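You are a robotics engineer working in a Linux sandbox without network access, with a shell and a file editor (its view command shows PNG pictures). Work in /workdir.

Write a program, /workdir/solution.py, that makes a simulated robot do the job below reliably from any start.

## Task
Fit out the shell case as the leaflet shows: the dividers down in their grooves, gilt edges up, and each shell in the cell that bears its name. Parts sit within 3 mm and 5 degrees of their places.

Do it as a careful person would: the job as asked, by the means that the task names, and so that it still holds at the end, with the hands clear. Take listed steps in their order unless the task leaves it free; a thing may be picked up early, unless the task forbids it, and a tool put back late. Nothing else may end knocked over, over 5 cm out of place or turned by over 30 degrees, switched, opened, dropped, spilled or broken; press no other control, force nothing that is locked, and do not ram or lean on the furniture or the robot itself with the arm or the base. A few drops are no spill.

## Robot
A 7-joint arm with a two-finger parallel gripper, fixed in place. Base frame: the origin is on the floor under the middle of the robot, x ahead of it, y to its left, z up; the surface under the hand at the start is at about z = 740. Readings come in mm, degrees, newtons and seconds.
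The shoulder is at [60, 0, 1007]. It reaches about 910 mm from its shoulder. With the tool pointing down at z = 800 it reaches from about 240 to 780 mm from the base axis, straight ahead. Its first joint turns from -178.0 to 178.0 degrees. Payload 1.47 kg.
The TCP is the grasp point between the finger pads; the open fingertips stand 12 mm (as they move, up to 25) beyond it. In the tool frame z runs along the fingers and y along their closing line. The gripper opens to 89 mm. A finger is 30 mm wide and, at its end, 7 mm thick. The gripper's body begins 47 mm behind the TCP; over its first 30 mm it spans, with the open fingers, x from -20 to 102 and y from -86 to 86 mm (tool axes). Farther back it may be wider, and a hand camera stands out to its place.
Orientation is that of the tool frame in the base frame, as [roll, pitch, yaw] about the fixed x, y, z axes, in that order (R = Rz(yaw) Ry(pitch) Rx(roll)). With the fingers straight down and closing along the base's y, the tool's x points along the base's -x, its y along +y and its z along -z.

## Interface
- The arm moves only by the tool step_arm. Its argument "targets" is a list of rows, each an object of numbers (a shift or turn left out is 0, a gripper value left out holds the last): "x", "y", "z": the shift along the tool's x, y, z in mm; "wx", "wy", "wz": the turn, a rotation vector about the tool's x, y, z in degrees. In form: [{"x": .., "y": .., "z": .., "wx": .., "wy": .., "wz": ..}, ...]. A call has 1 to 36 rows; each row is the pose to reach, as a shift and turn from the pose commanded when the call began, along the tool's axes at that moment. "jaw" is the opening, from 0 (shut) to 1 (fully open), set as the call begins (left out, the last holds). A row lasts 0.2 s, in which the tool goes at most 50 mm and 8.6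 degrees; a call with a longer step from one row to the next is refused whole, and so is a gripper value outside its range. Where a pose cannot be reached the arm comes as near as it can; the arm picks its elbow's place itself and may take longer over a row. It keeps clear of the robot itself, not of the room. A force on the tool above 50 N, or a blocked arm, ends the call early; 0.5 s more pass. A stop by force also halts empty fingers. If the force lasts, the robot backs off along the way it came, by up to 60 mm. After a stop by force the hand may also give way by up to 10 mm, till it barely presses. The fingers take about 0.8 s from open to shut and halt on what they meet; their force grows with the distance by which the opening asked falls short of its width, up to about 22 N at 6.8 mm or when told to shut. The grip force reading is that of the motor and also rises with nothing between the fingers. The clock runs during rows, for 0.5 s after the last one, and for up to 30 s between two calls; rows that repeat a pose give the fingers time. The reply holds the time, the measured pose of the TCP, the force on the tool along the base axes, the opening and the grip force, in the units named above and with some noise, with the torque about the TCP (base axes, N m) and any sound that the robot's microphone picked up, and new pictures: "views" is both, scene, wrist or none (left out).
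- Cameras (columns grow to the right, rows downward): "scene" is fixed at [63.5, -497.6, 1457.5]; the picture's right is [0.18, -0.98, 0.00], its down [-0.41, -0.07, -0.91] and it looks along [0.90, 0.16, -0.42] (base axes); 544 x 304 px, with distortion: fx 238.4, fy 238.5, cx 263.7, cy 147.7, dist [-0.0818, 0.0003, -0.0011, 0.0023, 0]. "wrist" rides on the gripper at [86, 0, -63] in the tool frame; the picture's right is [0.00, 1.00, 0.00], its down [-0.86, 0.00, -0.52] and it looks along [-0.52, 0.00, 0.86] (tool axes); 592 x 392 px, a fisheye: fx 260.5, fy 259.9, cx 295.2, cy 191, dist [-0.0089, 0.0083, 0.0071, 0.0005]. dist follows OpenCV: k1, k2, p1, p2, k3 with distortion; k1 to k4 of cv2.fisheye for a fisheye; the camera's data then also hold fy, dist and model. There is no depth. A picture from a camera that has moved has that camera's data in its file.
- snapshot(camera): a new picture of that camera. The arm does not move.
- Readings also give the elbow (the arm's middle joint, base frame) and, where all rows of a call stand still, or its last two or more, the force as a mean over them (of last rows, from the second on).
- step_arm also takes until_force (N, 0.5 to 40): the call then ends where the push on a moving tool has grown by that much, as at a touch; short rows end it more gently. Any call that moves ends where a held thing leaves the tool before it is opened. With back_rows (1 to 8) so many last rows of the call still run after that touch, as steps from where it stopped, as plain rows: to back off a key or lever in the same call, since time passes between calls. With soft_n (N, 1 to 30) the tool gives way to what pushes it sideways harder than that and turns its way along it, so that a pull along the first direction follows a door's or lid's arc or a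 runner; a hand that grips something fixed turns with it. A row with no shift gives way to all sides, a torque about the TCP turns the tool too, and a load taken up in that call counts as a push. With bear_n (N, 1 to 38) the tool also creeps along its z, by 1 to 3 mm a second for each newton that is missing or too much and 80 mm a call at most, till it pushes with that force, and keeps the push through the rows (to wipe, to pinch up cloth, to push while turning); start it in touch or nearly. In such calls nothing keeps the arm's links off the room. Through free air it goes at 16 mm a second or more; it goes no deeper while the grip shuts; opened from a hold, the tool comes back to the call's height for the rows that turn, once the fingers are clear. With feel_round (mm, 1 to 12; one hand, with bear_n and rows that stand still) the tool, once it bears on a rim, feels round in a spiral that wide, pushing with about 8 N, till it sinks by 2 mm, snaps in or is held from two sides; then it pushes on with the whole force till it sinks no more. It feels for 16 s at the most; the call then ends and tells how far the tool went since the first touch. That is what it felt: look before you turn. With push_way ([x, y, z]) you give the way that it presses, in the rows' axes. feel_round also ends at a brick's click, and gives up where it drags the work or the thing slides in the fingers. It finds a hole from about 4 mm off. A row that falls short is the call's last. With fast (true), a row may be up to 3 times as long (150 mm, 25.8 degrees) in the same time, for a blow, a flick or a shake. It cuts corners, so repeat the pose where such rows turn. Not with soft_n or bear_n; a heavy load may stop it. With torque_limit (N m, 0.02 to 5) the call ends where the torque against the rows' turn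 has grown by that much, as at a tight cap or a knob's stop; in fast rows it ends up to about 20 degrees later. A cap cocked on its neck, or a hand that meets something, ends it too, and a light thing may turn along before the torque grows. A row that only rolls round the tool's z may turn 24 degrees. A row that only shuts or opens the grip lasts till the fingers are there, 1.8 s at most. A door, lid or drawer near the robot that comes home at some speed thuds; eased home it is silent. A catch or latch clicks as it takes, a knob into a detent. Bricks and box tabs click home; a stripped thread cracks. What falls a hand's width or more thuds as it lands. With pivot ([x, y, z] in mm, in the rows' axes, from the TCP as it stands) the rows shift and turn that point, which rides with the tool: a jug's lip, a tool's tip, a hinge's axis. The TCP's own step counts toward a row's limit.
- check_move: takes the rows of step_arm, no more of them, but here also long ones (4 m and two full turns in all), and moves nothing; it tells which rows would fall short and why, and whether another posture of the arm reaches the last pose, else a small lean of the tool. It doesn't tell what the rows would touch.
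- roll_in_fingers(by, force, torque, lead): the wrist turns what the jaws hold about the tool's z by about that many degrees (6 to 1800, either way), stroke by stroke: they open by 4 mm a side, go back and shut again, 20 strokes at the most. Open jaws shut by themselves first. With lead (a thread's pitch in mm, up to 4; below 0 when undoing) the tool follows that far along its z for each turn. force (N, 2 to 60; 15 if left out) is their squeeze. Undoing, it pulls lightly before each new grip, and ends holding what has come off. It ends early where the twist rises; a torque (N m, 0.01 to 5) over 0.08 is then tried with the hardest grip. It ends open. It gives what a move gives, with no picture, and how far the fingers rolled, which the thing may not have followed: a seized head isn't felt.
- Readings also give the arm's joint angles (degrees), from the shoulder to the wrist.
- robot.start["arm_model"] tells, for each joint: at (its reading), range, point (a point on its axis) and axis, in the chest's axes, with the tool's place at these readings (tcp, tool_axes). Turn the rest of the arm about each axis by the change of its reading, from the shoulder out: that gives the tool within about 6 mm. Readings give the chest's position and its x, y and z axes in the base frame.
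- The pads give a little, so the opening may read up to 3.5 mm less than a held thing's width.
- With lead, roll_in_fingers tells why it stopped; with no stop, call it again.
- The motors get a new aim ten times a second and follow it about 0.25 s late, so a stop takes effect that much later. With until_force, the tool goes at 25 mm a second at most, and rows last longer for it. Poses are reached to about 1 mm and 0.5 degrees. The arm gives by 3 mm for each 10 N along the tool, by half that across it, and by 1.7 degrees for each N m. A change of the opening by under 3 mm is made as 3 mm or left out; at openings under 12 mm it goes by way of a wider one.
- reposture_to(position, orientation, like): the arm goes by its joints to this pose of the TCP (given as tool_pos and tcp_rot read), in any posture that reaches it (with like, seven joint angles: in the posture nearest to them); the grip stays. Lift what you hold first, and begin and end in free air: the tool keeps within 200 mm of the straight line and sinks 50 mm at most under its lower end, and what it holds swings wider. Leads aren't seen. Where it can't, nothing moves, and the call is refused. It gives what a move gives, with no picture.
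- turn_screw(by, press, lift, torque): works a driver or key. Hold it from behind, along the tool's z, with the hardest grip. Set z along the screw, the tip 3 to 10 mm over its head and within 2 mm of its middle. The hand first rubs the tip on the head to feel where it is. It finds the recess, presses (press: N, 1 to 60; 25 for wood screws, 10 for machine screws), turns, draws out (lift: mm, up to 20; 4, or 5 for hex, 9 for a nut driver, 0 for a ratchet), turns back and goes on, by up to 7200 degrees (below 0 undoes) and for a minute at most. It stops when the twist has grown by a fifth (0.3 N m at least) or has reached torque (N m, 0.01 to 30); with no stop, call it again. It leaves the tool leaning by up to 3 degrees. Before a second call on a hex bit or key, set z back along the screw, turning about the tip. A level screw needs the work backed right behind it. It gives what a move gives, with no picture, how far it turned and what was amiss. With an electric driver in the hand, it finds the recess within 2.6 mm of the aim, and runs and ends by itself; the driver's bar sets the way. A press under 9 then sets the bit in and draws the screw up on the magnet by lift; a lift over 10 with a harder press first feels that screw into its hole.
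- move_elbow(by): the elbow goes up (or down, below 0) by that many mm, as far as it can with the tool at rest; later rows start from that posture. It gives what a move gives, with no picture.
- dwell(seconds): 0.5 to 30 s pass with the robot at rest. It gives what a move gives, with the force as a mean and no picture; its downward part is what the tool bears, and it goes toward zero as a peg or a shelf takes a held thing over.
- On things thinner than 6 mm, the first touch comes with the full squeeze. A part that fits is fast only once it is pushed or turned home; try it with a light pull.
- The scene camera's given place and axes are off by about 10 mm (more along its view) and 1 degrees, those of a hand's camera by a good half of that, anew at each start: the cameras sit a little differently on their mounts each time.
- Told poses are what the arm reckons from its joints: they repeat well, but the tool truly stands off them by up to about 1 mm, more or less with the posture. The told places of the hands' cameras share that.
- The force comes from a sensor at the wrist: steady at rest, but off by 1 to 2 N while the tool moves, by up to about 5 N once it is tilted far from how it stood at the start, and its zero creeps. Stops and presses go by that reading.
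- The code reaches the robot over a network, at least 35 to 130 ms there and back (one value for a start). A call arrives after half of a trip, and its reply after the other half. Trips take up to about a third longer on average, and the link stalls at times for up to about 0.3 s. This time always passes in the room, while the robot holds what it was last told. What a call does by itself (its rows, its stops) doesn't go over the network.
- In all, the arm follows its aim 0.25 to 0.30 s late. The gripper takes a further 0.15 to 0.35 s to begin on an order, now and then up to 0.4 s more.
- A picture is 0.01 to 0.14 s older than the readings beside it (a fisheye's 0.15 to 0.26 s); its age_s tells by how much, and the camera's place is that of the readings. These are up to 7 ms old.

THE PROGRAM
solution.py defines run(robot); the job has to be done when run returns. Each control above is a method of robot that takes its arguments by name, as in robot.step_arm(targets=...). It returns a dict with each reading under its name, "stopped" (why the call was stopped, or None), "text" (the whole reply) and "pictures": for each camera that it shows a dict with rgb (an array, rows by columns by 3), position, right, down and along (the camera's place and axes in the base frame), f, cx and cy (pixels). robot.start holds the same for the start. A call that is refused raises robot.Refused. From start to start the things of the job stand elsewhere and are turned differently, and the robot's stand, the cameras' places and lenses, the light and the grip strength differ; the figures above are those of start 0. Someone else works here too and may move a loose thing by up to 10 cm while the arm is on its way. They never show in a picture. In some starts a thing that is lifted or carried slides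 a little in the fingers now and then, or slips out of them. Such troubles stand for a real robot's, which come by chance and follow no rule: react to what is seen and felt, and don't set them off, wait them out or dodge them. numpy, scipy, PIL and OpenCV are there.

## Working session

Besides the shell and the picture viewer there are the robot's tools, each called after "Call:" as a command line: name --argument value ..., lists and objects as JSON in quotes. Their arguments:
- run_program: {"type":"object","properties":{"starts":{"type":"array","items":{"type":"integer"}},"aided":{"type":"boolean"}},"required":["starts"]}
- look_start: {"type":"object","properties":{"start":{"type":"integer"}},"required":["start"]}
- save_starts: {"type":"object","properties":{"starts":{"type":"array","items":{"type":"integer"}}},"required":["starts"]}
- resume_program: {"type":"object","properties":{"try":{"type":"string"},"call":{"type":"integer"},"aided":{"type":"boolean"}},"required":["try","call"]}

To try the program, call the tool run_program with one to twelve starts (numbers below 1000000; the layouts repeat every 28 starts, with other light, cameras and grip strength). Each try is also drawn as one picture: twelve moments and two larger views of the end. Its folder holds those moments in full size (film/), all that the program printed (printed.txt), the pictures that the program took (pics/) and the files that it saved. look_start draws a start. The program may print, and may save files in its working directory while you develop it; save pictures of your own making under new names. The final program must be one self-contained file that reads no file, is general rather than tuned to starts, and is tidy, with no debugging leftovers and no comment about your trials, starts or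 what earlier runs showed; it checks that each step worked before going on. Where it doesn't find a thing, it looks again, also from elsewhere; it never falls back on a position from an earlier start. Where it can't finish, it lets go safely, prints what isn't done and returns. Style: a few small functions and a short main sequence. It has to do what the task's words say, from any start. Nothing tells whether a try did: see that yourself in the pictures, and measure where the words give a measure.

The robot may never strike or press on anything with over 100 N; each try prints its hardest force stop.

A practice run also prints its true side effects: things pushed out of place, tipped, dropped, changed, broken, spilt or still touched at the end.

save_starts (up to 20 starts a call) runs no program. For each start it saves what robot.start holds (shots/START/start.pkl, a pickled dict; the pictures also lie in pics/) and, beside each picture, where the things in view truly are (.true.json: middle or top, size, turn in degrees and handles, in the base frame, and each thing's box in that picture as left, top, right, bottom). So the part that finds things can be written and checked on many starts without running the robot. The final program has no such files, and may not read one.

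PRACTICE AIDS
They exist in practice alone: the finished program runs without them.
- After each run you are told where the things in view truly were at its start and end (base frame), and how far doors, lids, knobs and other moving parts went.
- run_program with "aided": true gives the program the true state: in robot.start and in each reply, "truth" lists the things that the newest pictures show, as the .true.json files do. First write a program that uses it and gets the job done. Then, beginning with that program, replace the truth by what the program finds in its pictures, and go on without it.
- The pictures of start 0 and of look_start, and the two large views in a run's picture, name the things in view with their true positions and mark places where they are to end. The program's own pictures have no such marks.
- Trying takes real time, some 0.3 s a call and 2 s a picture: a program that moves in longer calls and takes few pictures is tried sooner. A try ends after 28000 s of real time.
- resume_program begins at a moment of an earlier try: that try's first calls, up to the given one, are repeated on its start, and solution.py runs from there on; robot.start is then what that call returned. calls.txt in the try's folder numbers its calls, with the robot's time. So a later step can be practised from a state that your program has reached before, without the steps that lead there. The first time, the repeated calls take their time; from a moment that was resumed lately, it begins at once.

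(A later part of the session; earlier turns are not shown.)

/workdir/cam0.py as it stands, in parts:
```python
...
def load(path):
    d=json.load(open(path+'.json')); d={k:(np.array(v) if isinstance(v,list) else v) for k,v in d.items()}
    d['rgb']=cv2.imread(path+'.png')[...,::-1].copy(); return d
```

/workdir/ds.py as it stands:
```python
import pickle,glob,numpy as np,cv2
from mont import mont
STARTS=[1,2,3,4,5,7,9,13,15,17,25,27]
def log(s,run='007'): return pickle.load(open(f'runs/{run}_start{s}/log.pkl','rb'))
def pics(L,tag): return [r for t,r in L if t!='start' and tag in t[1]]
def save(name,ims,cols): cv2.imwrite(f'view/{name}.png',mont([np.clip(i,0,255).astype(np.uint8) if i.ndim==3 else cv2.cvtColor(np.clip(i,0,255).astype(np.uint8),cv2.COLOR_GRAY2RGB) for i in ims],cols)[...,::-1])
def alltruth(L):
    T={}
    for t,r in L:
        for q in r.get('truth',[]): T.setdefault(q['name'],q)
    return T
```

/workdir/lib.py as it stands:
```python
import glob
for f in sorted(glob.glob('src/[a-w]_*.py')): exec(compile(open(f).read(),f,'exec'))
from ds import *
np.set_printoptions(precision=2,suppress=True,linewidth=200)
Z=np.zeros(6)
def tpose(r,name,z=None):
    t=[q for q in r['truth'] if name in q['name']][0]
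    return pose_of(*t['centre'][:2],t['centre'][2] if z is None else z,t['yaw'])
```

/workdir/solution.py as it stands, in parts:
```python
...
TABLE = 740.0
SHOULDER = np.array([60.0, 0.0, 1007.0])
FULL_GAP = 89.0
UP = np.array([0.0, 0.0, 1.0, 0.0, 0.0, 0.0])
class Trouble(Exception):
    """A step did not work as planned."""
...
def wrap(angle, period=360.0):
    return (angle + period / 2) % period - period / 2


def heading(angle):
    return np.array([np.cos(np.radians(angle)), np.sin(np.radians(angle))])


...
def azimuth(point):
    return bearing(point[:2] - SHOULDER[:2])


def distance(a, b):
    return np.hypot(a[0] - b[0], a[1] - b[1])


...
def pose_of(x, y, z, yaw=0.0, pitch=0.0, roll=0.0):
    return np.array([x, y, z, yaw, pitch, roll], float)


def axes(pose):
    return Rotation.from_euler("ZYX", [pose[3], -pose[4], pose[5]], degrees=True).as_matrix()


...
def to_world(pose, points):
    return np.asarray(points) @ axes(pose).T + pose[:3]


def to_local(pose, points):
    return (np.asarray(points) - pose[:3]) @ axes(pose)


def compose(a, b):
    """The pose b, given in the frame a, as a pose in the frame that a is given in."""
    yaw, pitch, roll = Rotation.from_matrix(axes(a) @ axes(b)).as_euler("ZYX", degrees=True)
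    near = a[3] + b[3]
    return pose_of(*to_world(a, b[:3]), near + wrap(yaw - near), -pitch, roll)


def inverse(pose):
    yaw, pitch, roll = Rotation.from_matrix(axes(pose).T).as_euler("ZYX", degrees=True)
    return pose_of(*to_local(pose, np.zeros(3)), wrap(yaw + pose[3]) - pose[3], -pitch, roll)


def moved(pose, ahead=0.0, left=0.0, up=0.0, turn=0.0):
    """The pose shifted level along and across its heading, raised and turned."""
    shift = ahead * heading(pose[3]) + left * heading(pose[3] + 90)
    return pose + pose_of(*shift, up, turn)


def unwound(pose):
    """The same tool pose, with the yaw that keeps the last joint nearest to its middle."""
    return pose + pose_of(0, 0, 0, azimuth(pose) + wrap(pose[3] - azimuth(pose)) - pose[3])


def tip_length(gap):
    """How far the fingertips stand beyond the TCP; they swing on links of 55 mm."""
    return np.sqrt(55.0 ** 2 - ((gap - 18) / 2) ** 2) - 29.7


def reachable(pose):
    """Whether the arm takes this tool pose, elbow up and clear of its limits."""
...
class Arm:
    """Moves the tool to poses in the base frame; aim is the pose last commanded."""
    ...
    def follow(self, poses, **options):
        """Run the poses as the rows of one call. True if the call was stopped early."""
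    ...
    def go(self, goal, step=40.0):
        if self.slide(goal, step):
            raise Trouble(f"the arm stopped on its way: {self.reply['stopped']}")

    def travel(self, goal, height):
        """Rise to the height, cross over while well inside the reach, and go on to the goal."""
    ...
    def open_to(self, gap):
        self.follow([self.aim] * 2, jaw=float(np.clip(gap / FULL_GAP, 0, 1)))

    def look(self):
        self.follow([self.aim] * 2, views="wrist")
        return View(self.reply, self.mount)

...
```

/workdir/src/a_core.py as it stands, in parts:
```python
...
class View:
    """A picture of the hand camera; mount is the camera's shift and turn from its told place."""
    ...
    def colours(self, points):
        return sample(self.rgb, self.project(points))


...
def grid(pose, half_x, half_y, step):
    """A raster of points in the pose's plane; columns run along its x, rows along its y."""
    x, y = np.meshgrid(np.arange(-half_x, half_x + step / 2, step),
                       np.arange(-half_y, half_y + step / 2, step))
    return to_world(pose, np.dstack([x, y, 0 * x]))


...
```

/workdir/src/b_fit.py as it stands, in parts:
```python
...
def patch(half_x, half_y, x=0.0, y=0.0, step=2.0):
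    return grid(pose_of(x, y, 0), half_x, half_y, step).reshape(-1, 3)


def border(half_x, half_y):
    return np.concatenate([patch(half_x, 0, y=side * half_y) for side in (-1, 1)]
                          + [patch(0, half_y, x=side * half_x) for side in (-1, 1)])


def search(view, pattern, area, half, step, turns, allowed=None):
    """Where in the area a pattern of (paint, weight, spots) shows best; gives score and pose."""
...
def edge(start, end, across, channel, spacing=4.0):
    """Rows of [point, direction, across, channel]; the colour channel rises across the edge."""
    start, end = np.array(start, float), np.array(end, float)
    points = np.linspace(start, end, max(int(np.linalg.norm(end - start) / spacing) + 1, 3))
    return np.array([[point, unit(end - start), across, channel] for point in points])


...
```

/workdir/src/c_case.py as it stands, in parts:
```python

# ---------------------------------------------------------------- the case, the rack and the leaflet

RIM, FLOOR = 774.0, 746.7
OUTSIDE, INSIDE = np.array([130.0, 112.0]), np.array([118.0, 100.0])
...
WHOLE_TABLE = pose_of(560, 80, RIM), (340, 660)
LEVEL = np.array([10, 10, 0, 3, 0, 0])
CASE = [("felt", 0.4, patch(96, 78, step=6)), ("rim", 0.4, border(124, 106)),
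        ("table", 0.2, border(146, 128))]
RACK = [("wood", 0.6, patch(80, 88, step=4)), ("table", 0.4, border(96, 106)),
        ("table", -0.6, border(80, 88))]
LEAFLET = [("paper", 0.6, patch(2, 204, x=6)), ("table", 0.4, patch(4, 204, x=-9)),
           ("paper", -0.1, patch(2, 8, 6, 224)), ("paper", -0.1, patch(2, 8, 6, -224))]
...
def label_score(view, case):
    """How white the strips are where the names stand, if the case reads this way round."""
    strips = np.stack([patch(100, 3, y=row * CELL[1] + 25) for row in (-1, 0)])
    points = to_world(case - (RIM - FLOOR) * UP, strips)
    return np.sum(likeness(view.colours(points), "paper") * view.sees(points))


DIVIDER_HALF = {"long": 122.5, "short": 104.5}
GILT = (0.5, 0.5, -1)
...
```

```bash
cd /workdir && python3 - <<'E'
s=open('src/c_case.py').read()
i=s.index('DIVIDER_HALF')
s=s[:i].rstrip()+'\n'
s=s.replace('''RACK = [("wood", 0.6, patch(80, 88, step=4)), ("table", 0.4, border(96, 106)),
        ("table", -0.6, border(80, 88))]
''','').replace('the case, the rack and the leaflet','the case and the leaflet')
s+='''

def spot_case(view):
    score, case = search(view, CASE, *WHOLE_TABLE, 5, range(0, 180, 4))
    return case if score > 0.4 else None


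def spot_leaflet(view):
    """The middle of the leaflet's lower front edge, heading into the leaflet."""
    score, foot = search(view, LEAFLET, pose_of(820, 100, TABLE), (150, 450), 3, range(-30, 31, 2))
    return foot if score > 0.72 else None


# ---------------------------------------------------------------- keeping clear

def box(pose, half_x, half_y, height):
    """An obstacle that stands on the table: the pose of its middle, and its half sizes."""
    return pose_of(*pose[:2], TABLE + height / 2, pose[3]), np.array([half_x, half_y, height / 2])


def hand_points(gap):
    """Points on the fingers, their links and the body of the hand, in the tool's own frame."""
    tip, inner = -tip_length(gap), gap / 2
    blocks = [(np.linspace(-15, 15, 7), [inner, inner + 7], tip + np.arange(0, 37, 4)),
              ([-9, -3, 3, 9], [inner + 12.5], tip + np.arange(8, 37, 4)),
              ([-15, 0, 15], [inner + 14, inner + 24], [tip + 40]),
              (np.linspace(-20, 102, 5), [0, 43, 86], [47, 85])]
    half = np.array([point for block in blocks for point in itertools.product(*block)])
    return np.r_[half, half * [1, -1, 1]]


def clearance(pose, gap, obstacles):
    """How near the hand comes to any of the obstacles; below zero it runs into one."""
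    points, nearest = to_world(pose, hand_points(gap)), np.inf
    for middle, half in obstacles:
        beyond = np.abs(to_local(middle, points)) - half
        gaps = np.linalg.norm(np.maximum(beyond, 0), axis=1) + np.minimum(beyond.max(axis=1), 0)
        nearest = min(nearest, gaps.min())
    return nearest


def walls(case, divided=True):
    """The case's walls, and its dividers, as obstacles."""
    lines = [(124, 0, 6, 112), (0, 106, 130, 6), *[(40.5, 0, 3, 100), (0, 34.5, 118, 3)] * divided]
    return [box(moved(case, x * side, y * side), half_x, half_y, RIM - TABLE)
            for x, y, half_x, half_y in lines for side in (-1, 1)]


def leaning_face(foot):
    """The leaflet as an obstacle, with some room to spare."""
    face = compose(foot + pose_of(0, 0, 0, 0, -25), pose_of(85, 0, 150))
    return face, np.array([100.0, 225.0, 170.0])


# ---------------------------------------------------------------- looking around

CRUISE = 850.0
STATIONS = [pose_of(*(SHOULDER[:2] + out * heading(way)), z, way, pitch)
            for way, out, z, pitch in ((45, 540, 990, 33), (10, 540, 990, 33), (-25, 540, 990, 33),
                                       (-40, 400, 980, 0), (0, 400, 980, 0), (40, 400, 980, 0))]


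class Bench:
    """The arm, and where things were last seen."""

    def __init__(self, robot):
        self.arm = Arm(robot)
        self.case = self.leaflet = self.rack = None
        self.shells = {}

    def allows(self, pose, gap=FULL_GAP):
        return reachable(pose) and clearance(pose, gap, [leaning_face(self.leaflet)]) > 0

    def look_from(self, pose):
        self.arm.travel(pose, CRUISE)
        return self.arm.look()

    def look_down(self, target, height, pitches=(25, 33, 15, 5), yaws=None):
        """Look with the camera at this height straight over the target, or as near as it gets."""
        yaws = azimuth(target) + np.array([0, 40, -40, 80, -80]) if yaws is None else yaws
        for back, yaw, pitch in itertools.product(range(0, 301, 20), yaws, pitches):
            pose = unwound(pose_of(*target[:2], TABLE + height, yaw, pitch))
            pose[:3] -= axes(pose) @ [86, 0, 63] + np.r_[back * heading(azimuth(target)), 0]
            if pose[2] > RIM + 35 and self.allows(pose):
                return self.look_from(pose)
        raise Trouble("there is no place to look from")

    def seek(self, what, spot, near=None, views=()):
        """Try spot on the views at hand, from over the last known place, then from all around."""
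        close = (self.look_down(near, 260) for _ in range(near is not None))
        for view in itertools.chain(views, close, map(self.look_from, STATIONS)):
            found = spot(view)
            if found is not None:
                return found
        raise Trouble(f"{what} is not to be seen")


def calibrate(bench):
    """Look at the case from all sides, for its place and the true mounting of the camera."""
    for _ in range(4):
        rough = bench.seek("the case", spot_case, bench.case, [bench.look_down(bench.case, 250)])
        views = [bench.look_down(rough, 250)]
        for turn, height, back in ((-120, 900, 10), (-120, 835, 25), (0, 835, 25), (0, 920, 0),
                                   (120, 900, 10), (120, 835, 25)):
            pose = moved(pose_of(*rough[:2], height, azimuth(rough) + turn), -back)
            if bench.allows(pose):
                views.append(bench.look_from(pose))
        share, case = fit(views, case_edges, rough, LEVEL, (20, 10, 5, 3), loose_mount=True)
        bench.case = max((case, moved(case, turn=180)), key=lambda c: label_score(views[0], c))
        if share > 0.8:
            bench.arm.mount = views[0].mount
            return
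    raise Trouble("the case cannot be measured")


def sees_case(bench, view):
    """Measure the case anew in this view. False if it is not where it was."""
    share, case = fit([view], case_edges, bench.case, LEVEL)
    if share > 0.5:
        bench.case = case
    return share > 0.5


def find_case(bench):
    """Look down on the case and measure it, wherever it stands now."""
    for _ in range(3):
        view = bench.look_down(bench.case, 230)
        if sees_case(bench, view):
            return view
        rough = bench.seek("the case", spot_case, bench.case, [view])
        rough[3] = bench.case[3] + wrap(rough[3] - bench.case[3], 180)
        bench.case = rough
    raise Trouble("the case cannot be measured")
'''
open('src/c_case.py','w').write(s)
E
cat > src/d_div.py <<'E'


# ---------------------------------------------------------------- the dividers

HALF_LENGTH = {"long": 122.5, "short": 104.5}
GROOVES = [("long", pose_of(0, 34.5, 0)), ("long", pose_of(0, -34.5, 0)),
           ("short", pose_of(40.5, 0, 0, 90)), ("short", pose_of(-40.5, 0, 0, 90))]
GILT = (0.5, 0.5, -1)
DIVIDER_GAP = 28.0


def divider_pattern(kind):
    half = HALF_LENGTH[kind]
    pattern = [("gilt", 0.6, patch(half, 0))]
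    for side in (-1, 1):
        pattern += [("gilt", -0.3, patch(half, 0, y=9 * side)),
                    ("gilt", 0.2, patch(6, 0, x=(half - 9) * side)),
                    ("gilt", -0.2, patch(6, 1, x=(half + 10) * side))]
    return pattern


def divider_edges(kind):
    """The outline of the gilt edge, which the notches cut into three on a long divider."""
    half = HALF_LENGTH[kind]
    edges = []
    for start, end in np.reshape([-half, *[-44, -37, 37, 44] * (kind == "long"), half], (-1, 2)):
        edges += [edge((start + 3, y, 0), (end - 3, y, 0), (0, -y / 3, 0), GILT) for y in (-3, 3)]
        edges += [edge((x, -1, 0), (x, 1, 0), (inward, 0, 0), GILT)
                  for x, inward in ((start, 1), (end, -1))]
    return lambda eye: np.concatenate(edges)


def measure_divider(view, kind, near):
    """The pose of the middle of the gilt edge, if a divider of this kind stands near there."""
    score, rough = search(view, divider_pattern(kind), near, (30, 12), 1.5, np.arange(-3, 3.1, 0.75))
    if score > 0.25:
        share, pose = fit([view], divider_edges(kind), rough, LEVEL, (8, 5, 3))
        if share > 0.7:
            return pose
    return None


def spot_rack(view, case):
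    """Roughly the pose of one of the dividers that stand outside the case."""
    def outside(points):
        return np.any(np.abs(to_local(case, points)[..., :2]) > OUTSIDE, axis=-1)
    score, line = search(view, divider_pattern("short"), *WHOLE_TABLE, 3, range(0, 180, 2), outside)
    return line if score > 0.35 else None


def racked_dividers(bench):
    """The kinds and poses of the dividers in the rack, whose slots are 48 mm apart."""
    line = bench.seek("the rack", lambda view: spot_rack(view, bench.case), bench.rack)
    view, found = bench.look_down(line, 240), []
    line = search(view, divider_pattern("short"), line, (30, 24), 2, range(-8, 9))[1]
    for slot in range(-3, 4):
        for kind in HALF_LENGTH:
            pose = measure_divider(view, kind, moved(line, left=48 * slot))
            if pose is not None and np.any(np.abs(to_local(bench.case, pose[:3])[:2]) > OUTSIDE):
                found.append((kind, pose))
                break
    return found


def divider_grips():
    """Tool poses in a divider's frame, the handiest first."""
    grips = []
    for offset, pitch in itertools.product((0, 8, -8, -20, -30, -45, -60), range(15, 41, 5)):
        lean = pose_of(offset, 0, -23 if offset > -50 else -17, 0, pitch)
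        grip = compose(lean + 15 * np.sin(np.radians(pitch)) * UP, tip_length(6) * UP)
        grips.append((abs(pitch - 20) + abs(offset) / 3, grip))
    return [grip for _, grip in sorted(grips, key=lambda item: item[0])]


def gripping_poses(bench, divider, grip, obstacles=()):
    """The tool poses that hold a divider so, from either end, and that leave room to lift it."""
    poses = [unwound(compose(moved(divider, turn=turn), grip)) for turn in (0, 180)]
    poses.sort(key=lambda pose: abs(pose[3] - azimuth(pose)))
    return [pose for pose in poses if bench.allows(pose) and bench.allows(pose + 60 * UP)
            and clearance(pose, 14, obstacles) > 2]


def plan_divider(bench, kind, divider, groove):
    """A grip that suits both the rack and the groove, and the tool pose at the rack; or None."""
    around = walls(bench.case, False) + walls(bench.case)[6:] * (kind == "short")
    for grip in divider_grips():
        picks = gripping_poses(bench, divider, grip)
        if picks and gripping_poses(bench, compose(bench.case, groove), grip, around):
            return grip, picks[0]
    return None
E
cat > src/x_ins.py <<'E'
def start_up(robot):
    bench = Bench(robot)
    views = [bench.look_from(p) for p in STATIONS[:2]]
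    bench.leaflet = bench.seek("the leaflet", spot_leaflet, views=views[::-1])
    bench.case = bench.seek("the case", spot_case, views=views[::-1])
    calibrate(bench)
    return bench
def run(robot):
    np.set_printoptions(precision=2, suppress=True, linewidth=200)
    bench = start_up(robot); arm = bench.arm
    print('case', bench.case, 'mount', arm.mount, 'leaf', bench.leaflet)
    for kind, groove in GROOVES:
        D = racked_dividers(bench); bench.rack = D[0][1]
        div = max([p for k, p in D if k == kind], key=lambda p: distance(p, SHOULDER))
        grip, pick = plan_divider(bench, kind, div, groove)
        print(len(D), kind, div, grip, pick)
        arm.open_to(DIVIDER_GAP + 20)
        v = bench.look_from(pick + 60 * UP)
        d2 = measure_divider(v, kind, div); print('again', d2)
        div = div if d2 is None else d2
        pick = gripping_poses(bench, div, grip)[0]
        arm.open_to(DIVIDER_GAP)
        arm.go(pick + 30 * UP); arm.go(pick, 10)
        arm.open_to(0)
        held = compose(inverse(arm.pose), div); held[3] = wrap(held[3], 180)
        held = inverse(grip)
        arm.go(pick + 15 * UP, 5); arm.go(pick + 60 * UP, 15)
        def measure():
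            v = arm.look()
            sh, p = fit([v], divider_edges(kind), compose(v.tool, held), [4, 2, 4, 1, 2, 0], (10, 5, 3))
            h = compose(inverse(v.tool), p); print(' held', round(sh, 2), compose(grip, h), arm.gap)
            return v, h
        measure()
        put = gripping_poses(bench, compose(bench.case, groove), grip)[0]
        arm.travel(put + 45 * UP, CRUISE)
        for up in (45, 33):
            v, held = measure(); c0 = bench.case
            print(' case', sees_case(bench, v), bench.case - c0)
            seat = compose(bench.case, groove); now = compose(v.tool, held); seat[3] = now[3] + wrap(seat[3] - now[3], 180)
            print(' off', compose(inverse(seat), now))
            put = compose(seat, inverse(held))
            arm.go(put + 33 * UP, 10)
        for up in (31, 29, 28, 27, 26, 25, 23, 20, 17, 15, 14, 13, 12, 10, 6, 3, 1, 0, -1):
            arm.follow([put + up * UP] * 4)
            off = compose(inverse(seat), compose(arm.pose, held))
            R = axes(seat)
            print('  ', up, off, np.array(arm.reply['force']) @ R, np.array(arm.reply['ft_torque']) @ R)
            if np.linalg.norm(arm.reply['force']) > 10: break
        measure()
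        arm.open_to(14); arm.go(put + 60 * UP, 15); arm.open_to(FULL_GAP)
        v = find_case(bench)
        p = measure_divider(v, kind, compose(bench.case, groove))
        print(' seated', None if p is None else compose(inverse(compose(bench.case, groove)), p))
E
cat > build.sh <<'E'
#!/bin/bash
cd /workdir; cat src/[a-w]_*.py $1 src/dev.py > solution.py; python3 -m py_compile solution.py
E
chmod +x build.sh; ./build.sh src/x_ins.py
```

```text
(no output)
```

Call:
run_program --starts '[1]'

```text
start 1: the program ran to its end; ended at 308 s after 219 calls; force stops 0; side effects: none; picture: runs/008_start1/film.png
truly, at the start (base frame, mm): shell case middle [568.0, 157.0, 757.0], turned 173.0 degrees; long divider middle [578.0, 493.0, 760.0], turned 4.0 degrees; long divider middle [582.0, 445.0, 760.0], turned 4.0 degrees; short divider middle [586.0, 397.0, 760.0], turned 4.0 degrees; short divider middle [589.0, 349.0, 760.0], turned 4.0 degrees; small scallop shell middle [540.0, -251.0, 747.0], turned -96.0 degrees; small whelk shell middle [715.0, -43.0, 753.0], turned 41.0 degrees; small cockle shell middle [380.0, -157.0, 750.0], turned -125.0 degrees; small cowrie shell middle [316.0, -18.0, 750.0], turned 74.0 degrees; small red starfish middle [756.0, 55.0, 747.0], turned 7.0 degrees; small moon snail shell middle [637.0, -19.0, 750.0], turned 155.0 degrees; small turret shell middle [642.0, -120.0, 749.0], turned 61.0 degrees; small urchin shell middle [319.0, 72.0, 751.0], turned 147.0 degrees; small olive shell middle [444.0, -80.0, 750.0], turned -148.0 degrees
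truly, at the end (base frame, mm): shell case middle [568.0, 156.0, 757.0], turned 173.0 degrees; long divider middle [563.0, 122.0, 760.0], turned -7.0 degrees; long divider middle [572.0, 190.0, 760.0], turned -7.0 degrees; short divider middle [528.0, 161.0, 760.0], turned 83.0 degrees; short divider middle [608.0, 151.0, 760.0], turned 83.0 degrees; small scallop shell middle [540.0, -251.0, 747.0], turned -96.0 degrees; small whelk shell middle [715.0, -43.0, 753.0], turned 41.0 degrees; small cockle shell middle [380.0, -157.0, 750.0], turned -125.0 degrees; small cowrie shell middle [316.0, -18.0, 750.0], turned 74.0 degrees; small red starfish middle [756.0, 55.0, 747.0], turned 7.0 degrees; small moon snail shell middle [637.0, -19.0, 750.0], turned 155.0 degrees; small turret shell middle [642.0, -120.0, 749.0], turned 61.0 degrees; small urchin shell middle [319.0, 72.0, 751.0], turned 147.0 degrees; small olive shell middle [444.0, -80.0, 750.0], turned -148.0 degrees; divider block middle [584.0, 418.0, 747.0], turned 5.0 degrees; shell case leaflet middle [906.0, 158.0, 873.0], turned -87.0 degrees
1.4  1.69 5.2 ] [ 0.03 -0.47 -0.05]
   0 [ 0.8  -0.46  2.41  0.12  0.74  0.18] [-0.34  1.87  4.2 ] [ 0.   -0.43 -0.04]
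   -1 [ 0.39 -0.41  1.51  0.12  0.74  0.18] [-0.13  1.8   4.2 ] [-0.01 -0.42 -0.04]
 held 0.0 [ 0.02 -1.16  0.58  0.08 -0.    0.  ] 5.9
 seated [ 0.51  0.31  0.   -0.01 -0.    0.  ]
1 short [590.42 346.55 774.     4.9   -0.     0.  ] [-8.54  0.    5.6   0.   20.    0.  ] [581.91 345.82 779.6    4.9   20.     0.  ]
again [590.32 346.72 774.     4.86  -0.     0.  ]
 held 1.0 [ 1.97 -0.71 -8.58  0.05  2.35 -0.  ] 5.9
 held 0.0 [ 0.01 -0.78  0.02  0.19 -0.13  0.  ] 5.9
 case True [ 0.07 -0.98  0.    0.06  0.    0.  ]
 off [ 1.21 -0.62 45.52  0.12 -0.13 -0.  ]
 held 0.0 [ 0.01 -0.91  0.09  0.23 -0.16  0.  ] 5.9
 case True [ 0.01 -0.02  0.    0.01  0.    0.  ]
 off [ 0.5   0.27 33.49  0.12 -0.16 -0.09]
   31 [ 0.54 -0.01 31.39  0.16 -0.16  0.  ] [ 0.02 -0.2  -0.9 ] [ 0.01 -0.04  0.02]
   29 [ 0.6   0.28 29.29  0.12 -0.16 -0.09] [-0.1  -0.01 -0.6 ] [-0.01 -0.04  0.01]
   28 [ 0.53  0.07 28.29  0.12 -0.16 -0.09] [-0.07 -0.21 -0.4 ] [ 0.02 -0.02  0.01]
   27 [ 0.53  0.07 28.29  0.12 -0.16 -0.09] [ 0.   0.  -0.7] [ 0.   -0.02  0.  ]
   26 [ 0.54 -0.01 27.19  0.22 -0.16 -0.09] [ 0.57 -0.53 -0.3 ] [ 0.06 -0.    0.04]
   25 [ 0.83  0.03 26.68  0.22 -0.26 -0.09] [ 1.46 -0.42  1.2 ] [0.05 0.1  0.03]
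   23 [ 1.32  0.07 24.06  0.12 -0.36 -0.09] [ 1.96 -0.36  0.3 ] [-0.01 -0.1   0.01]
   20 [ 1.18 -0.24 20.91  0.16 -0.06 -0.  ] [ 2.31  0.08 -0.3 ] [ 0.01 -0.11 -0.01]
   17 [ 0.96 -0.16 17.99  0.16 -0.16  0.  ] [ 0.82 -0.1  -0.2 ] [-0.01 -0.05  0.01]
   15 [ 1.09 -0.36 16.01  0.06 -0.06 -0.  ] [2.22 0.78 0.  ] [ 0.03 -0.06 -0.07]
   14 [ 1.11  0.26 15.49  0.22 -0.16 -0.09] [ 2.58 -0.49  0.3 ] [ 0.03 -0.01  0.04]
   13 [ 1.16 -0.14 14.49  0.16 -0.16  0.  ] [2.68 0.33 0.2 ] [ 0.05 -0.02 -0.04]
   12 [ 1.16 -0.14 13.69  0.16 -0.16  0.  ] [ 0.89  0.11 -0.2 ] [ 0.02 -0.02 -0.01]
   10 [ 1.06 -0.15 11.19  0.16 -0.16  0.  ] [ 0.2   0.02 -0.6 ] [ 0.03 -0.05 -0.01]
   6 [ 1.18 -0.24  7.11  0.16 -0.06 -0.  ] [ 0.24 -0.27 -0.7 ] [ 0.05 -0.    0.01]
   3 [ 1.26 -0.12  4.09  0.16 -0.16  0.  ] [ 0.04 -0.3  -0.6 ] [ 0.06 -0.02  0.02]
   1 [ 1.26 -0.12  1.89  0.16 -0.16  0.  ] [ 0.   0.  -0.3] [ 0.02 -0.01  0.  ]
   0 [ 1.27 -0.04  1.32  0.12  0.04 -0.09] [ 0.01 -0.1   0.2 ] [ 0.02 -0.08 -0.01]
   -1 [ 1.29 -0.03  0.95  0.16  0.24 -0.  ] [-0.53  0.24  1.5 ] [ 0.03 -0.23 -0.02]
 held 0.0 [ 0.01 -0.96  0.22  0.14 -0.06 -0.  ] 5.9
 seated [ 0.34  0.08  0.    0.17 -0.    0.  ]
```

```bash
cd /workdir && cat runs/008_start1/printed.txt | cut -c1-130 | head -90; cat > t.py <<'E'
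from lib import *
L=log(1,'008')
ims=[r['pictures']['wrist']['rgb'] for r in pics(L,'measure')]
print(len(ims))
save('a',[ims[i] for i in (0,2,3,8,9,10,11,12,14)],3)
E
python3 t.py
```

```text
case [568.52 155.74 774.   172.88  -0.     0.  ] mount [-0.84  3.36 -4.47 -0.66 -0.01  0.24] leaf [817. 151. 740.   4.   0.   0.]
4 long [578.88 491.65 774.     4.54  -0.     0.  ] [-6.46  0.    5.    0.   15.    0.  ] [572.43 491.14 779.     4.54  15.    -0. 
again [579.21 491.62 774.     4.49  -0.     0.  ]
 held 1.0 [ 0.25 -1.12 -1.68  0.04  0.18  0.  ] 5.9
 held 1.0 [ 0.46 -0.83 -1.92  0.08  2.22  0.  ] 5.9
 case True [-0.08  0.01  0.   -0.    0.    0.  ]
 off [ 0.52 -0.66 42.92  0.07  2.52 -0.1 ]
 held 1.0 [ 0.29 -0.81 -3.49  0.12  3.21 -0.  ] 5.9
 case True [-0.26 -0.    0.   -0.01  0.    0.  ]
 off [-0.48  0.36 31.45  0.09  1.01  0.2 ]
   31 [-0.26  0.48 30.93  0.15 -0.09  0.01] [ 0.25 -0.37 -0.1 ] [0.05 0.05 0.01]
   29 [-0.19  0.68 29.03  0.05 -0.09  0.01] [ 0.36 -0.46 -0.2 ] [0.05 0.08 0.  ]
   28 [-0.25  0.38 27.73  0.15 -0.09  0.01] [ 0.26 -0.47 -0.1 ] [0.06 0.06 0.01]
   27 [-0.63  0.23 26.73  0.15 -0.09  0.01] [ 0.22 -0.17  0.  ] [0.02 0.05 0.  ]
   26 [-0.35  0.37 25.63  0.15 -0.09  0.01] [ 0.33 -0.26  0.1 ] [0.04 0.07 0.01]
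   25 [-0.32  0.17 24.63  0.15 -0.09  0.01] [ 0.26 -0.47  0.  ] [0.07 0.06 0.03]
   23 [-0.26  0.48 23.43  0.15 -0.09  0.01] [ 0.14 -0.29  0.1 ] [0.06 0.04 0.02]
   20 [-0.42  0.16 20.43  0.15 -0.09  0.01] [ 0.43 -0.25  0.1 ] [0.03 0.08 0.02]
   17 [-0.46  0.46 17.33  0.15 -0.09  0.01] [ 0.15 -0.38 -0.1 ] [0.05 0.03 0.02]
   15 [ 0.13  0.22 16.    0.05 -0.39  0.01] [ 2.54 -0.19  1.8 ] [0.03 0.21 0.01]
   14 [ 0.37  0.54 14.36  0.13  0.11 -0.09] [ 2.32 -0.01  1.  ] [0.01 0.08 0.01]
   13 [ 0.29  0.33 12.96  0.13  0.11 -0.09] [ 1.02 -0.07  0.3 ] [0.02 0.05 0.  ]
   12 [ 0.39  0.33 11.86  0.03  0.11 -0.09] [ 0.62 -0.12  0.  ] [0.03 0.05 0.  ]
   10 [ 0.38  0.43  9.66  0.03  0.11 -0.09] [ 0.36 -0.46  0.1 ] [0.07 0.05 0.01]
   6 [ 0.58  0.46  6.06  0.13  0.11 -0.09] [ 0.26 -0.47 -0.1 ] [0.07 0.03 0.02]
   3 [ 0.42  0.34  3.28  0.13  0.31 -0.09] [ 0.48 -0.64  0.6 ] [0.07 0.02 0.02]
   1 [0.43 0.64 2.21 0.05 0.61 0.  ] [-0.5  -0.87  3.2 ] [ 0.09 -0.15 -0.01]
   0 [0.64 0.57 1.21 0.05 0.61 0.  ] [-1.   -0.83  3.1 ] [ 0.08 -0.21 -0.01]
   -1 [0.58 0.36 0.92 0.05 0.71 0.  ] [ 0.24 -0.27  2.9 ] [ 0.07 -0.21  0.02]
 held 1.0 [ 0.35 -1.05 -1.47  0.16  2.74 -0.  ] 5.9
 seated [ 0.51 -0.53  0.   -0.07 -0.    0.  ]
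2 long [582.33 443.14 774.     4.64  -0.     0.  ] [-8.54  0.    5.6   0.   20.    0.  ] [573.82 442.45 779.6    4.64  20.     0. 
again [582.83 443.19 774.     4.59  -0.     0.  ]
 held 0.5 [ 0.18 -0.85 -4.84  0.05 -0.13  0.  ] 5.9
 held 1.0 [ 0.68 -1.01  0.53  0.17  0.19  0.  ] 5.9
 case True [ 0.1  -0.15  0.    0.03  0.    0.  ]
 off [ 0.74 -0.75 44.95  0.13  0.29 -0.19]
 held 1.0 [ 0.81 -0.87  0.44  0.16  0.36  0.  ] 5.9
 case True [-0.07 -0.14  0.   -0.03  0.    0.  ]
 off [ 0.03  0.13 33.26  0.14  0.46 -0.19]
   31 [ 0.19  0.2  31.09  0.17  0.06  0.19] [ 0.31 -0.87  0.  ] [0.11 0.05 0.05]
   29 [ 0.26  0.51 28.91  0.17  0.16  0.19] [ 0.26 -0.47 -0.1 ] [0.06 0.05 0.03]
   28 [ 0.34  0.62 28.09  0.17  0.06  0.19] [ 0.47 -0.55  0.3 ] [0.06 0.1  0.04]
   27 [ 0.24  0.6  26.79  0.17  0.06  0.19] [ 0.45 -0.35  0.2 ] [0.04 0.09 0.03]
   26 [ 0.34  0.62 25.59  0.17  0.06  0.19] [ 0.58 -0.63 -0.1 ] [0.08 0.1  0.03]
   25 [ 0.05  0.48 24.69  0.17  0.06  0.19] [ 0.55 -0.33 -0.2 ] [0.04 0.1  0.01]
   23 [ 0.34  0.62 23.49  0.17  0.06  0.19] [ 0.66 -0.42 -0.2 ] [0.04 0.11 0.02]
   20 [ 0.57  0.44 20.61  0.17  0.16  0.19] [ 0.36 -0.46 -0.2 ] [0.05 0.06 0.03]
   17 [ 0.55  0.54 17.39  0.17  0.06  0.19] [ 0.89 -0.69 -0.2 ] [0.08 0.13 0.03]
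   15 [ 0.46  0.43 15.09  0.17  0.06  0.19] [ 0.78 -0.61  0.  ] [0.07 0.13 0.03]
   14 [ 0.47  0.43 14.21  0.17  0.16  0.19] [ 0.74 -0.31 -0.2 ] [0.05 0.12 0.02]
   13 [ 0.48  0.33 12.91  0.17  0.16  0.19] [ 0.65 -0.32 -0.2 ] [0.05 0.1  0.02]
   12 [ 0.46  0.53 12.01  0.17  0.16  0.19] [ 0.53 -0.24 -0.2 ] [0.05 0.09 0.02]
   10 [0.46 0.43 9.99 0.17 0.06 0.19] [ 0.27 -0.57  0.  ] [0.1  0.04 0.04]
   6 [0.1  0.18 5.61 0.17 0.16 0.19] [ 0.48 -0.64 -0.3 ] [0.11 0.08 0.03]
   3 [-0.03  0.35  3.39  0.07  0.06  0.19] [ 0.48 -0.64  0.  ] [0.11 0.08 0.03]
   1 [-0.03  0.35  1.11  0.07  0.16  0.19] [ 0.81 -0.81 -0.1 ] [0.13 0.12 0.03]
   0 [-0.06  0.57  0.09  0.17  0.06  0.19] [ 0.89 -0.69 -0.2 ] [0.1  0.13 0.03]
   -1 [ 0.16  0.58 -0.28  0.07  0.26  0.19] [ 1.22 -0.86  1.2 ] [0.11 0.02 0.07]
 held 1.0 [ 0.78 -1.21  1.01  0.08  0.56  0.  ] 5.9
 seated [ 0.27  0.07  0.    0.2  -0.    0.  ]
2 short [585.97 394.74 774.     4.68  -0.     0.  ] [-8.54  0.    5.6   0.   20.    0.  ] [577.45 394.05 779.6    4.68  20.     0.
again [586.4  394.82 774.     4.64  -0.     0.  ]
 held 1.0 [ 2.91 -0.87 -7.37 -0.05  0.75 -0.  ] 5.9
 held 0.0 [ 0.01 -1.03  0.27  0.2  -0.02 -0.  ] 5.9
 case True [ 0.35 -0.3   0.    0.03  0.    0.  ]
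 off [ 0.22 -0.7  45.68  0.19  0.08  0.19]
 held 0.0 [ 0.01 -0.9   0.2   0.18  0.04 -0.  ] 5.9
 case True [-0.04  0.04  0.   -0.04  0.    0.  ]
 off [-0.23  0.04 33.62  0.22  0.14  0.19]
   31 [-0.44  0.11 31.82  0.22  0.14  0.19] [-0.73 -0.6  -0.4 ] [ 0.09 -0.11  0.04]
   29 [-0.2  -0.16 29.42  0.22  0.14  0.19] [-0.46 -0.36 -0.6 ] [ 0.05 -0.09  0.02]
   28 [-0.43  0.02 28.32  0.22  0.14  0.19] [-0.66 -0.38 -0.2 ] [ 0.05 -0.08  0.03]
   27 [-0.03 -0.03 27.69  0.28 -0.06  0.09] [ 1.09 -0.67  1.1 ] [0.08 0.01 0.05]
   26 [ 0.14 -0.02 27.16  0.18 -0.26  0.1 ] [ 1.05 -0.37  2.6 ] [0.06 0.15 0.02]
   25 [ 0.36 -0.08 26.56  0.28 -0.26  0.1 ] [0.91 0.01 3.3 ] [0.04 0.14 0.01]
   23 [ 0.47 -0.07 26.18  0.28 -0.16  0.09] [0.17 1.84 6.7 ] [ 0.07  0.12 -0.01]
   20 [ 1.24  0.13 22.26  0.28 -0.26  0.1 ] [ 1.64 -0.2   2.8 ] [0.02 0.15 0.01]
   17 [ 1.37 -0.14 18.86  0.32 -0.26  0.19] [2.21 0.08 2.8 ] [ 0.06  0.16 -0.02]
   15 [ 1.56  0.07 17.28  0.28 -0.16  0.09] [2.62 0.03 3.2 ] [0.02 0.11 0.  ]
   14 [ 1.57 -0.05 17.08  0.25 -0.16  0.  ] [2.41 0.91 5.6 ] [ 0.04  0.09 -0.04]
   13 [ 1.79 -0.14 16.99  0.15 -0.06  0.  ] [2.42 0.81 5.6 ] [ 0.05  0.06 -0.06]
   12 [ 1.77  0.39 12.26  0.22  0.44  0.19] [ 2.15 -1.04  0.3 ] [ 0.07 -0.22 -0.01]
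   10 [ 1.41  0.04 11.36  0.22  0.44  0.19] [1.31 0.77 2.7 ] [ 0.07 -0.29  0.  ]
   6 [ 1.26 -0.18 10.39  0.28  0.64  0.09] [1.49 1.8  7.2 ] [ 0.09 -0.27 -0.09]
   3 [ 0.88 -0.35  5.81  0.18  0.74  0.09] [1.25 1.27 4.5 ] [ 0.06 -0.46 -0.03]
   1 [ 0.69 -0.39  3.82  0.08  0.84  0.09] [1.4  1.69 5.2 ] [ 0.03 -0.47 -0.05]
   0 [ 0.8  -0.46  2.41  0.12  0.74  0.18] [-0.34  1.87  4.2 ] [ 0.   -0.43 -0.04]
   -1 [ 0.39 -0.41  1.51  0.12  0.74  0.18] [-0.13  1.8   4.2 ] [-0.01 -0.42 -0.04]
 held 0.0 [ 0.02 -1.16  0.58  0.08 -0.    0.  ] 5.9
16
```

View /workdir/view/a.png

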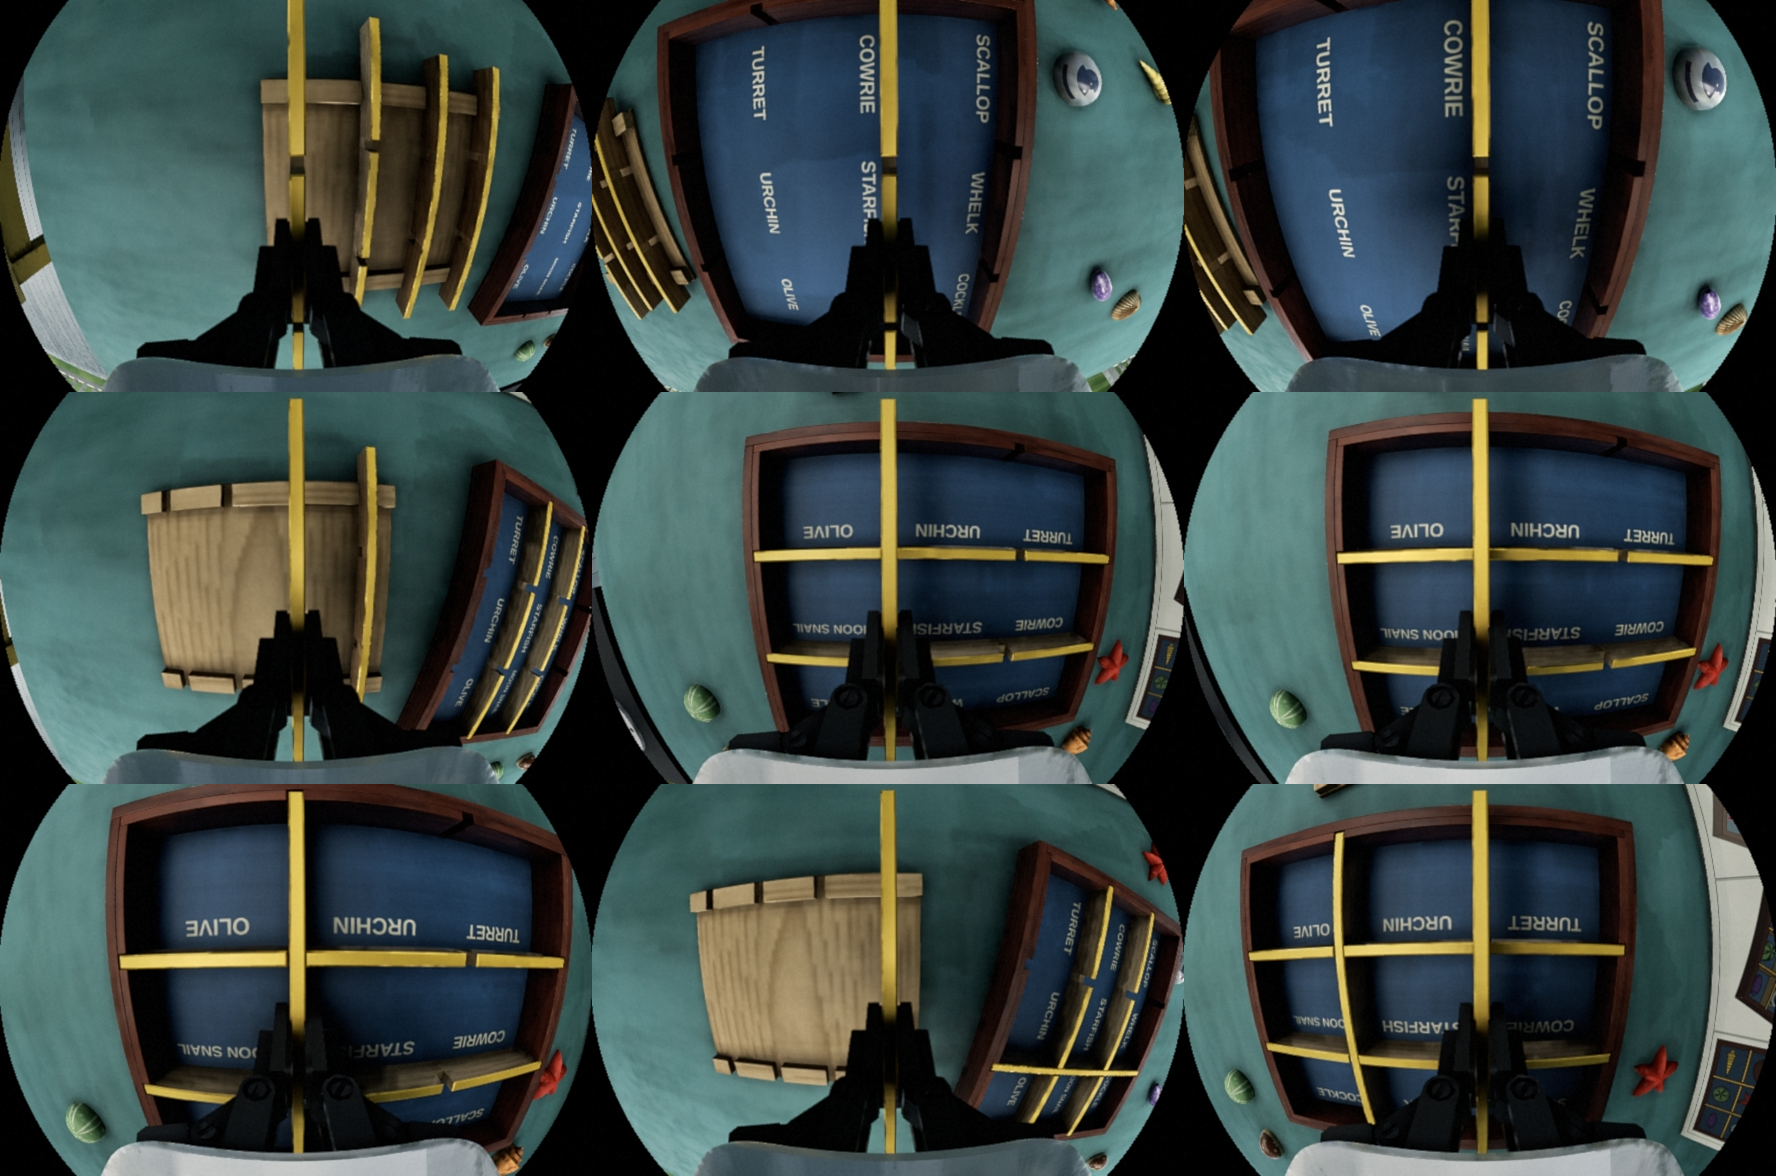

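```bash
cd /workdir && grep -v "\] $" runs/008_start1/calls_log.txt | grep -i "sound\|click\|thud" | head; cat > t.py <<'E'
from lib import *
M=pickle.load(open('mounts.pkl','rb'))
names=['scallop','whelk','cockle','cowrie','starfish','moon','turret','urchin','olive']
H=dict(scallop=2,whelk=13,cockle=3,cowrie=8,starfish=3,moon=6,turret=9,urchin=8,olive=10)
A={n:[] for n in names}; SV={n:[] for n in names}
for s in STARTS:
    L=log(s); m=M[s][0]
    for n in names:
        best=None
        for r in pics(L,'shell'):
            t=[q for q in r['truth'] if n in q['name']]
            if not t: continue
            t=t[0]; v=View(r,m); d=distance(v.position,t['centre'])
            if best is None or d<best[0]: best=(d,v,t,r)
        d,v,t,r=best
        SV[n].append((s,r,m,pose_of(*t['centre'][:2],740+H[n],t['yaw']),d))
        if d<20: A[n].append((v,pose_of(*t['centre'][:2],740+H[n],t['yaw'])))
pickle.dump(SV,open('shellviews.pkl','wb'))
ims=[];AV={}
st=.2
for n in names:
    I=[v.colours(grid(p,38,34,st)) for v,p in A[n]]
    ch=lambda i:cv2.GaussianBlur(np.log((i[...,0]+12)/(i[...,2]+12))+ (0 if n not in('olive',) else np.log((i[...,0]+12)/(i[...,1]+12))*2-np.log((i[...,0]+12)/(i[...,2]+12))),(0,0),2)
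    av=np.mean(I,0)
    for it in range(3):
        J=[];W=[]
        for i in I:
            w=np.eye(2,3,dtype=np.float32)
            _,w=cv2.findTransformECC(ch(av),ch(i),w,cv2.MOTION_TRANSLATION,(3,50,1e-5))
            W.append(w)
        mean=np.mean(W,0)[:,2]
        for i,w in zip(I,W):
            w=w.copy(); w[:,2]-=mean
            J.append(cv2.warpAffine(i,w,i.shape[1::-1],flags=cv2.INTER_LINEAR+cv2.WARP_INVERSE_MAP,borderMode=cv2.BORDER_REPLICATE))
        av=np.mean(J,0)
    AV[n]=av; print(n,len(I),np.std(W,0)[:,2]*st)
    o=cv2.resize(av*1.15,None,fx=1.5,fy=1.5)[::-1].copy()
    for k in range(-30,31,10):
        o[:,int((k+38)/st*1.5)][::6]=255; o[int((34-k)/st*1.5)][::6]=255
    ims.append(o)
pickle.dump(AV,open('avg.pkl','wb'))
save('a',ims,3)
E
python3 t.py
```

```text
scallop 12 [1.17 0.97]
whelk 12 [1.23 0.91]
cockle 12 [1.22 1.06]
cowrie 12 [1.3 1. ]
starfish 12 [0.96 1.16]
moon 12 [1.18 1.09]
turret 12 [0.96 1.18]
urchin 12 [1.05 1.23]
olive 12 [0.9  0.98]
```

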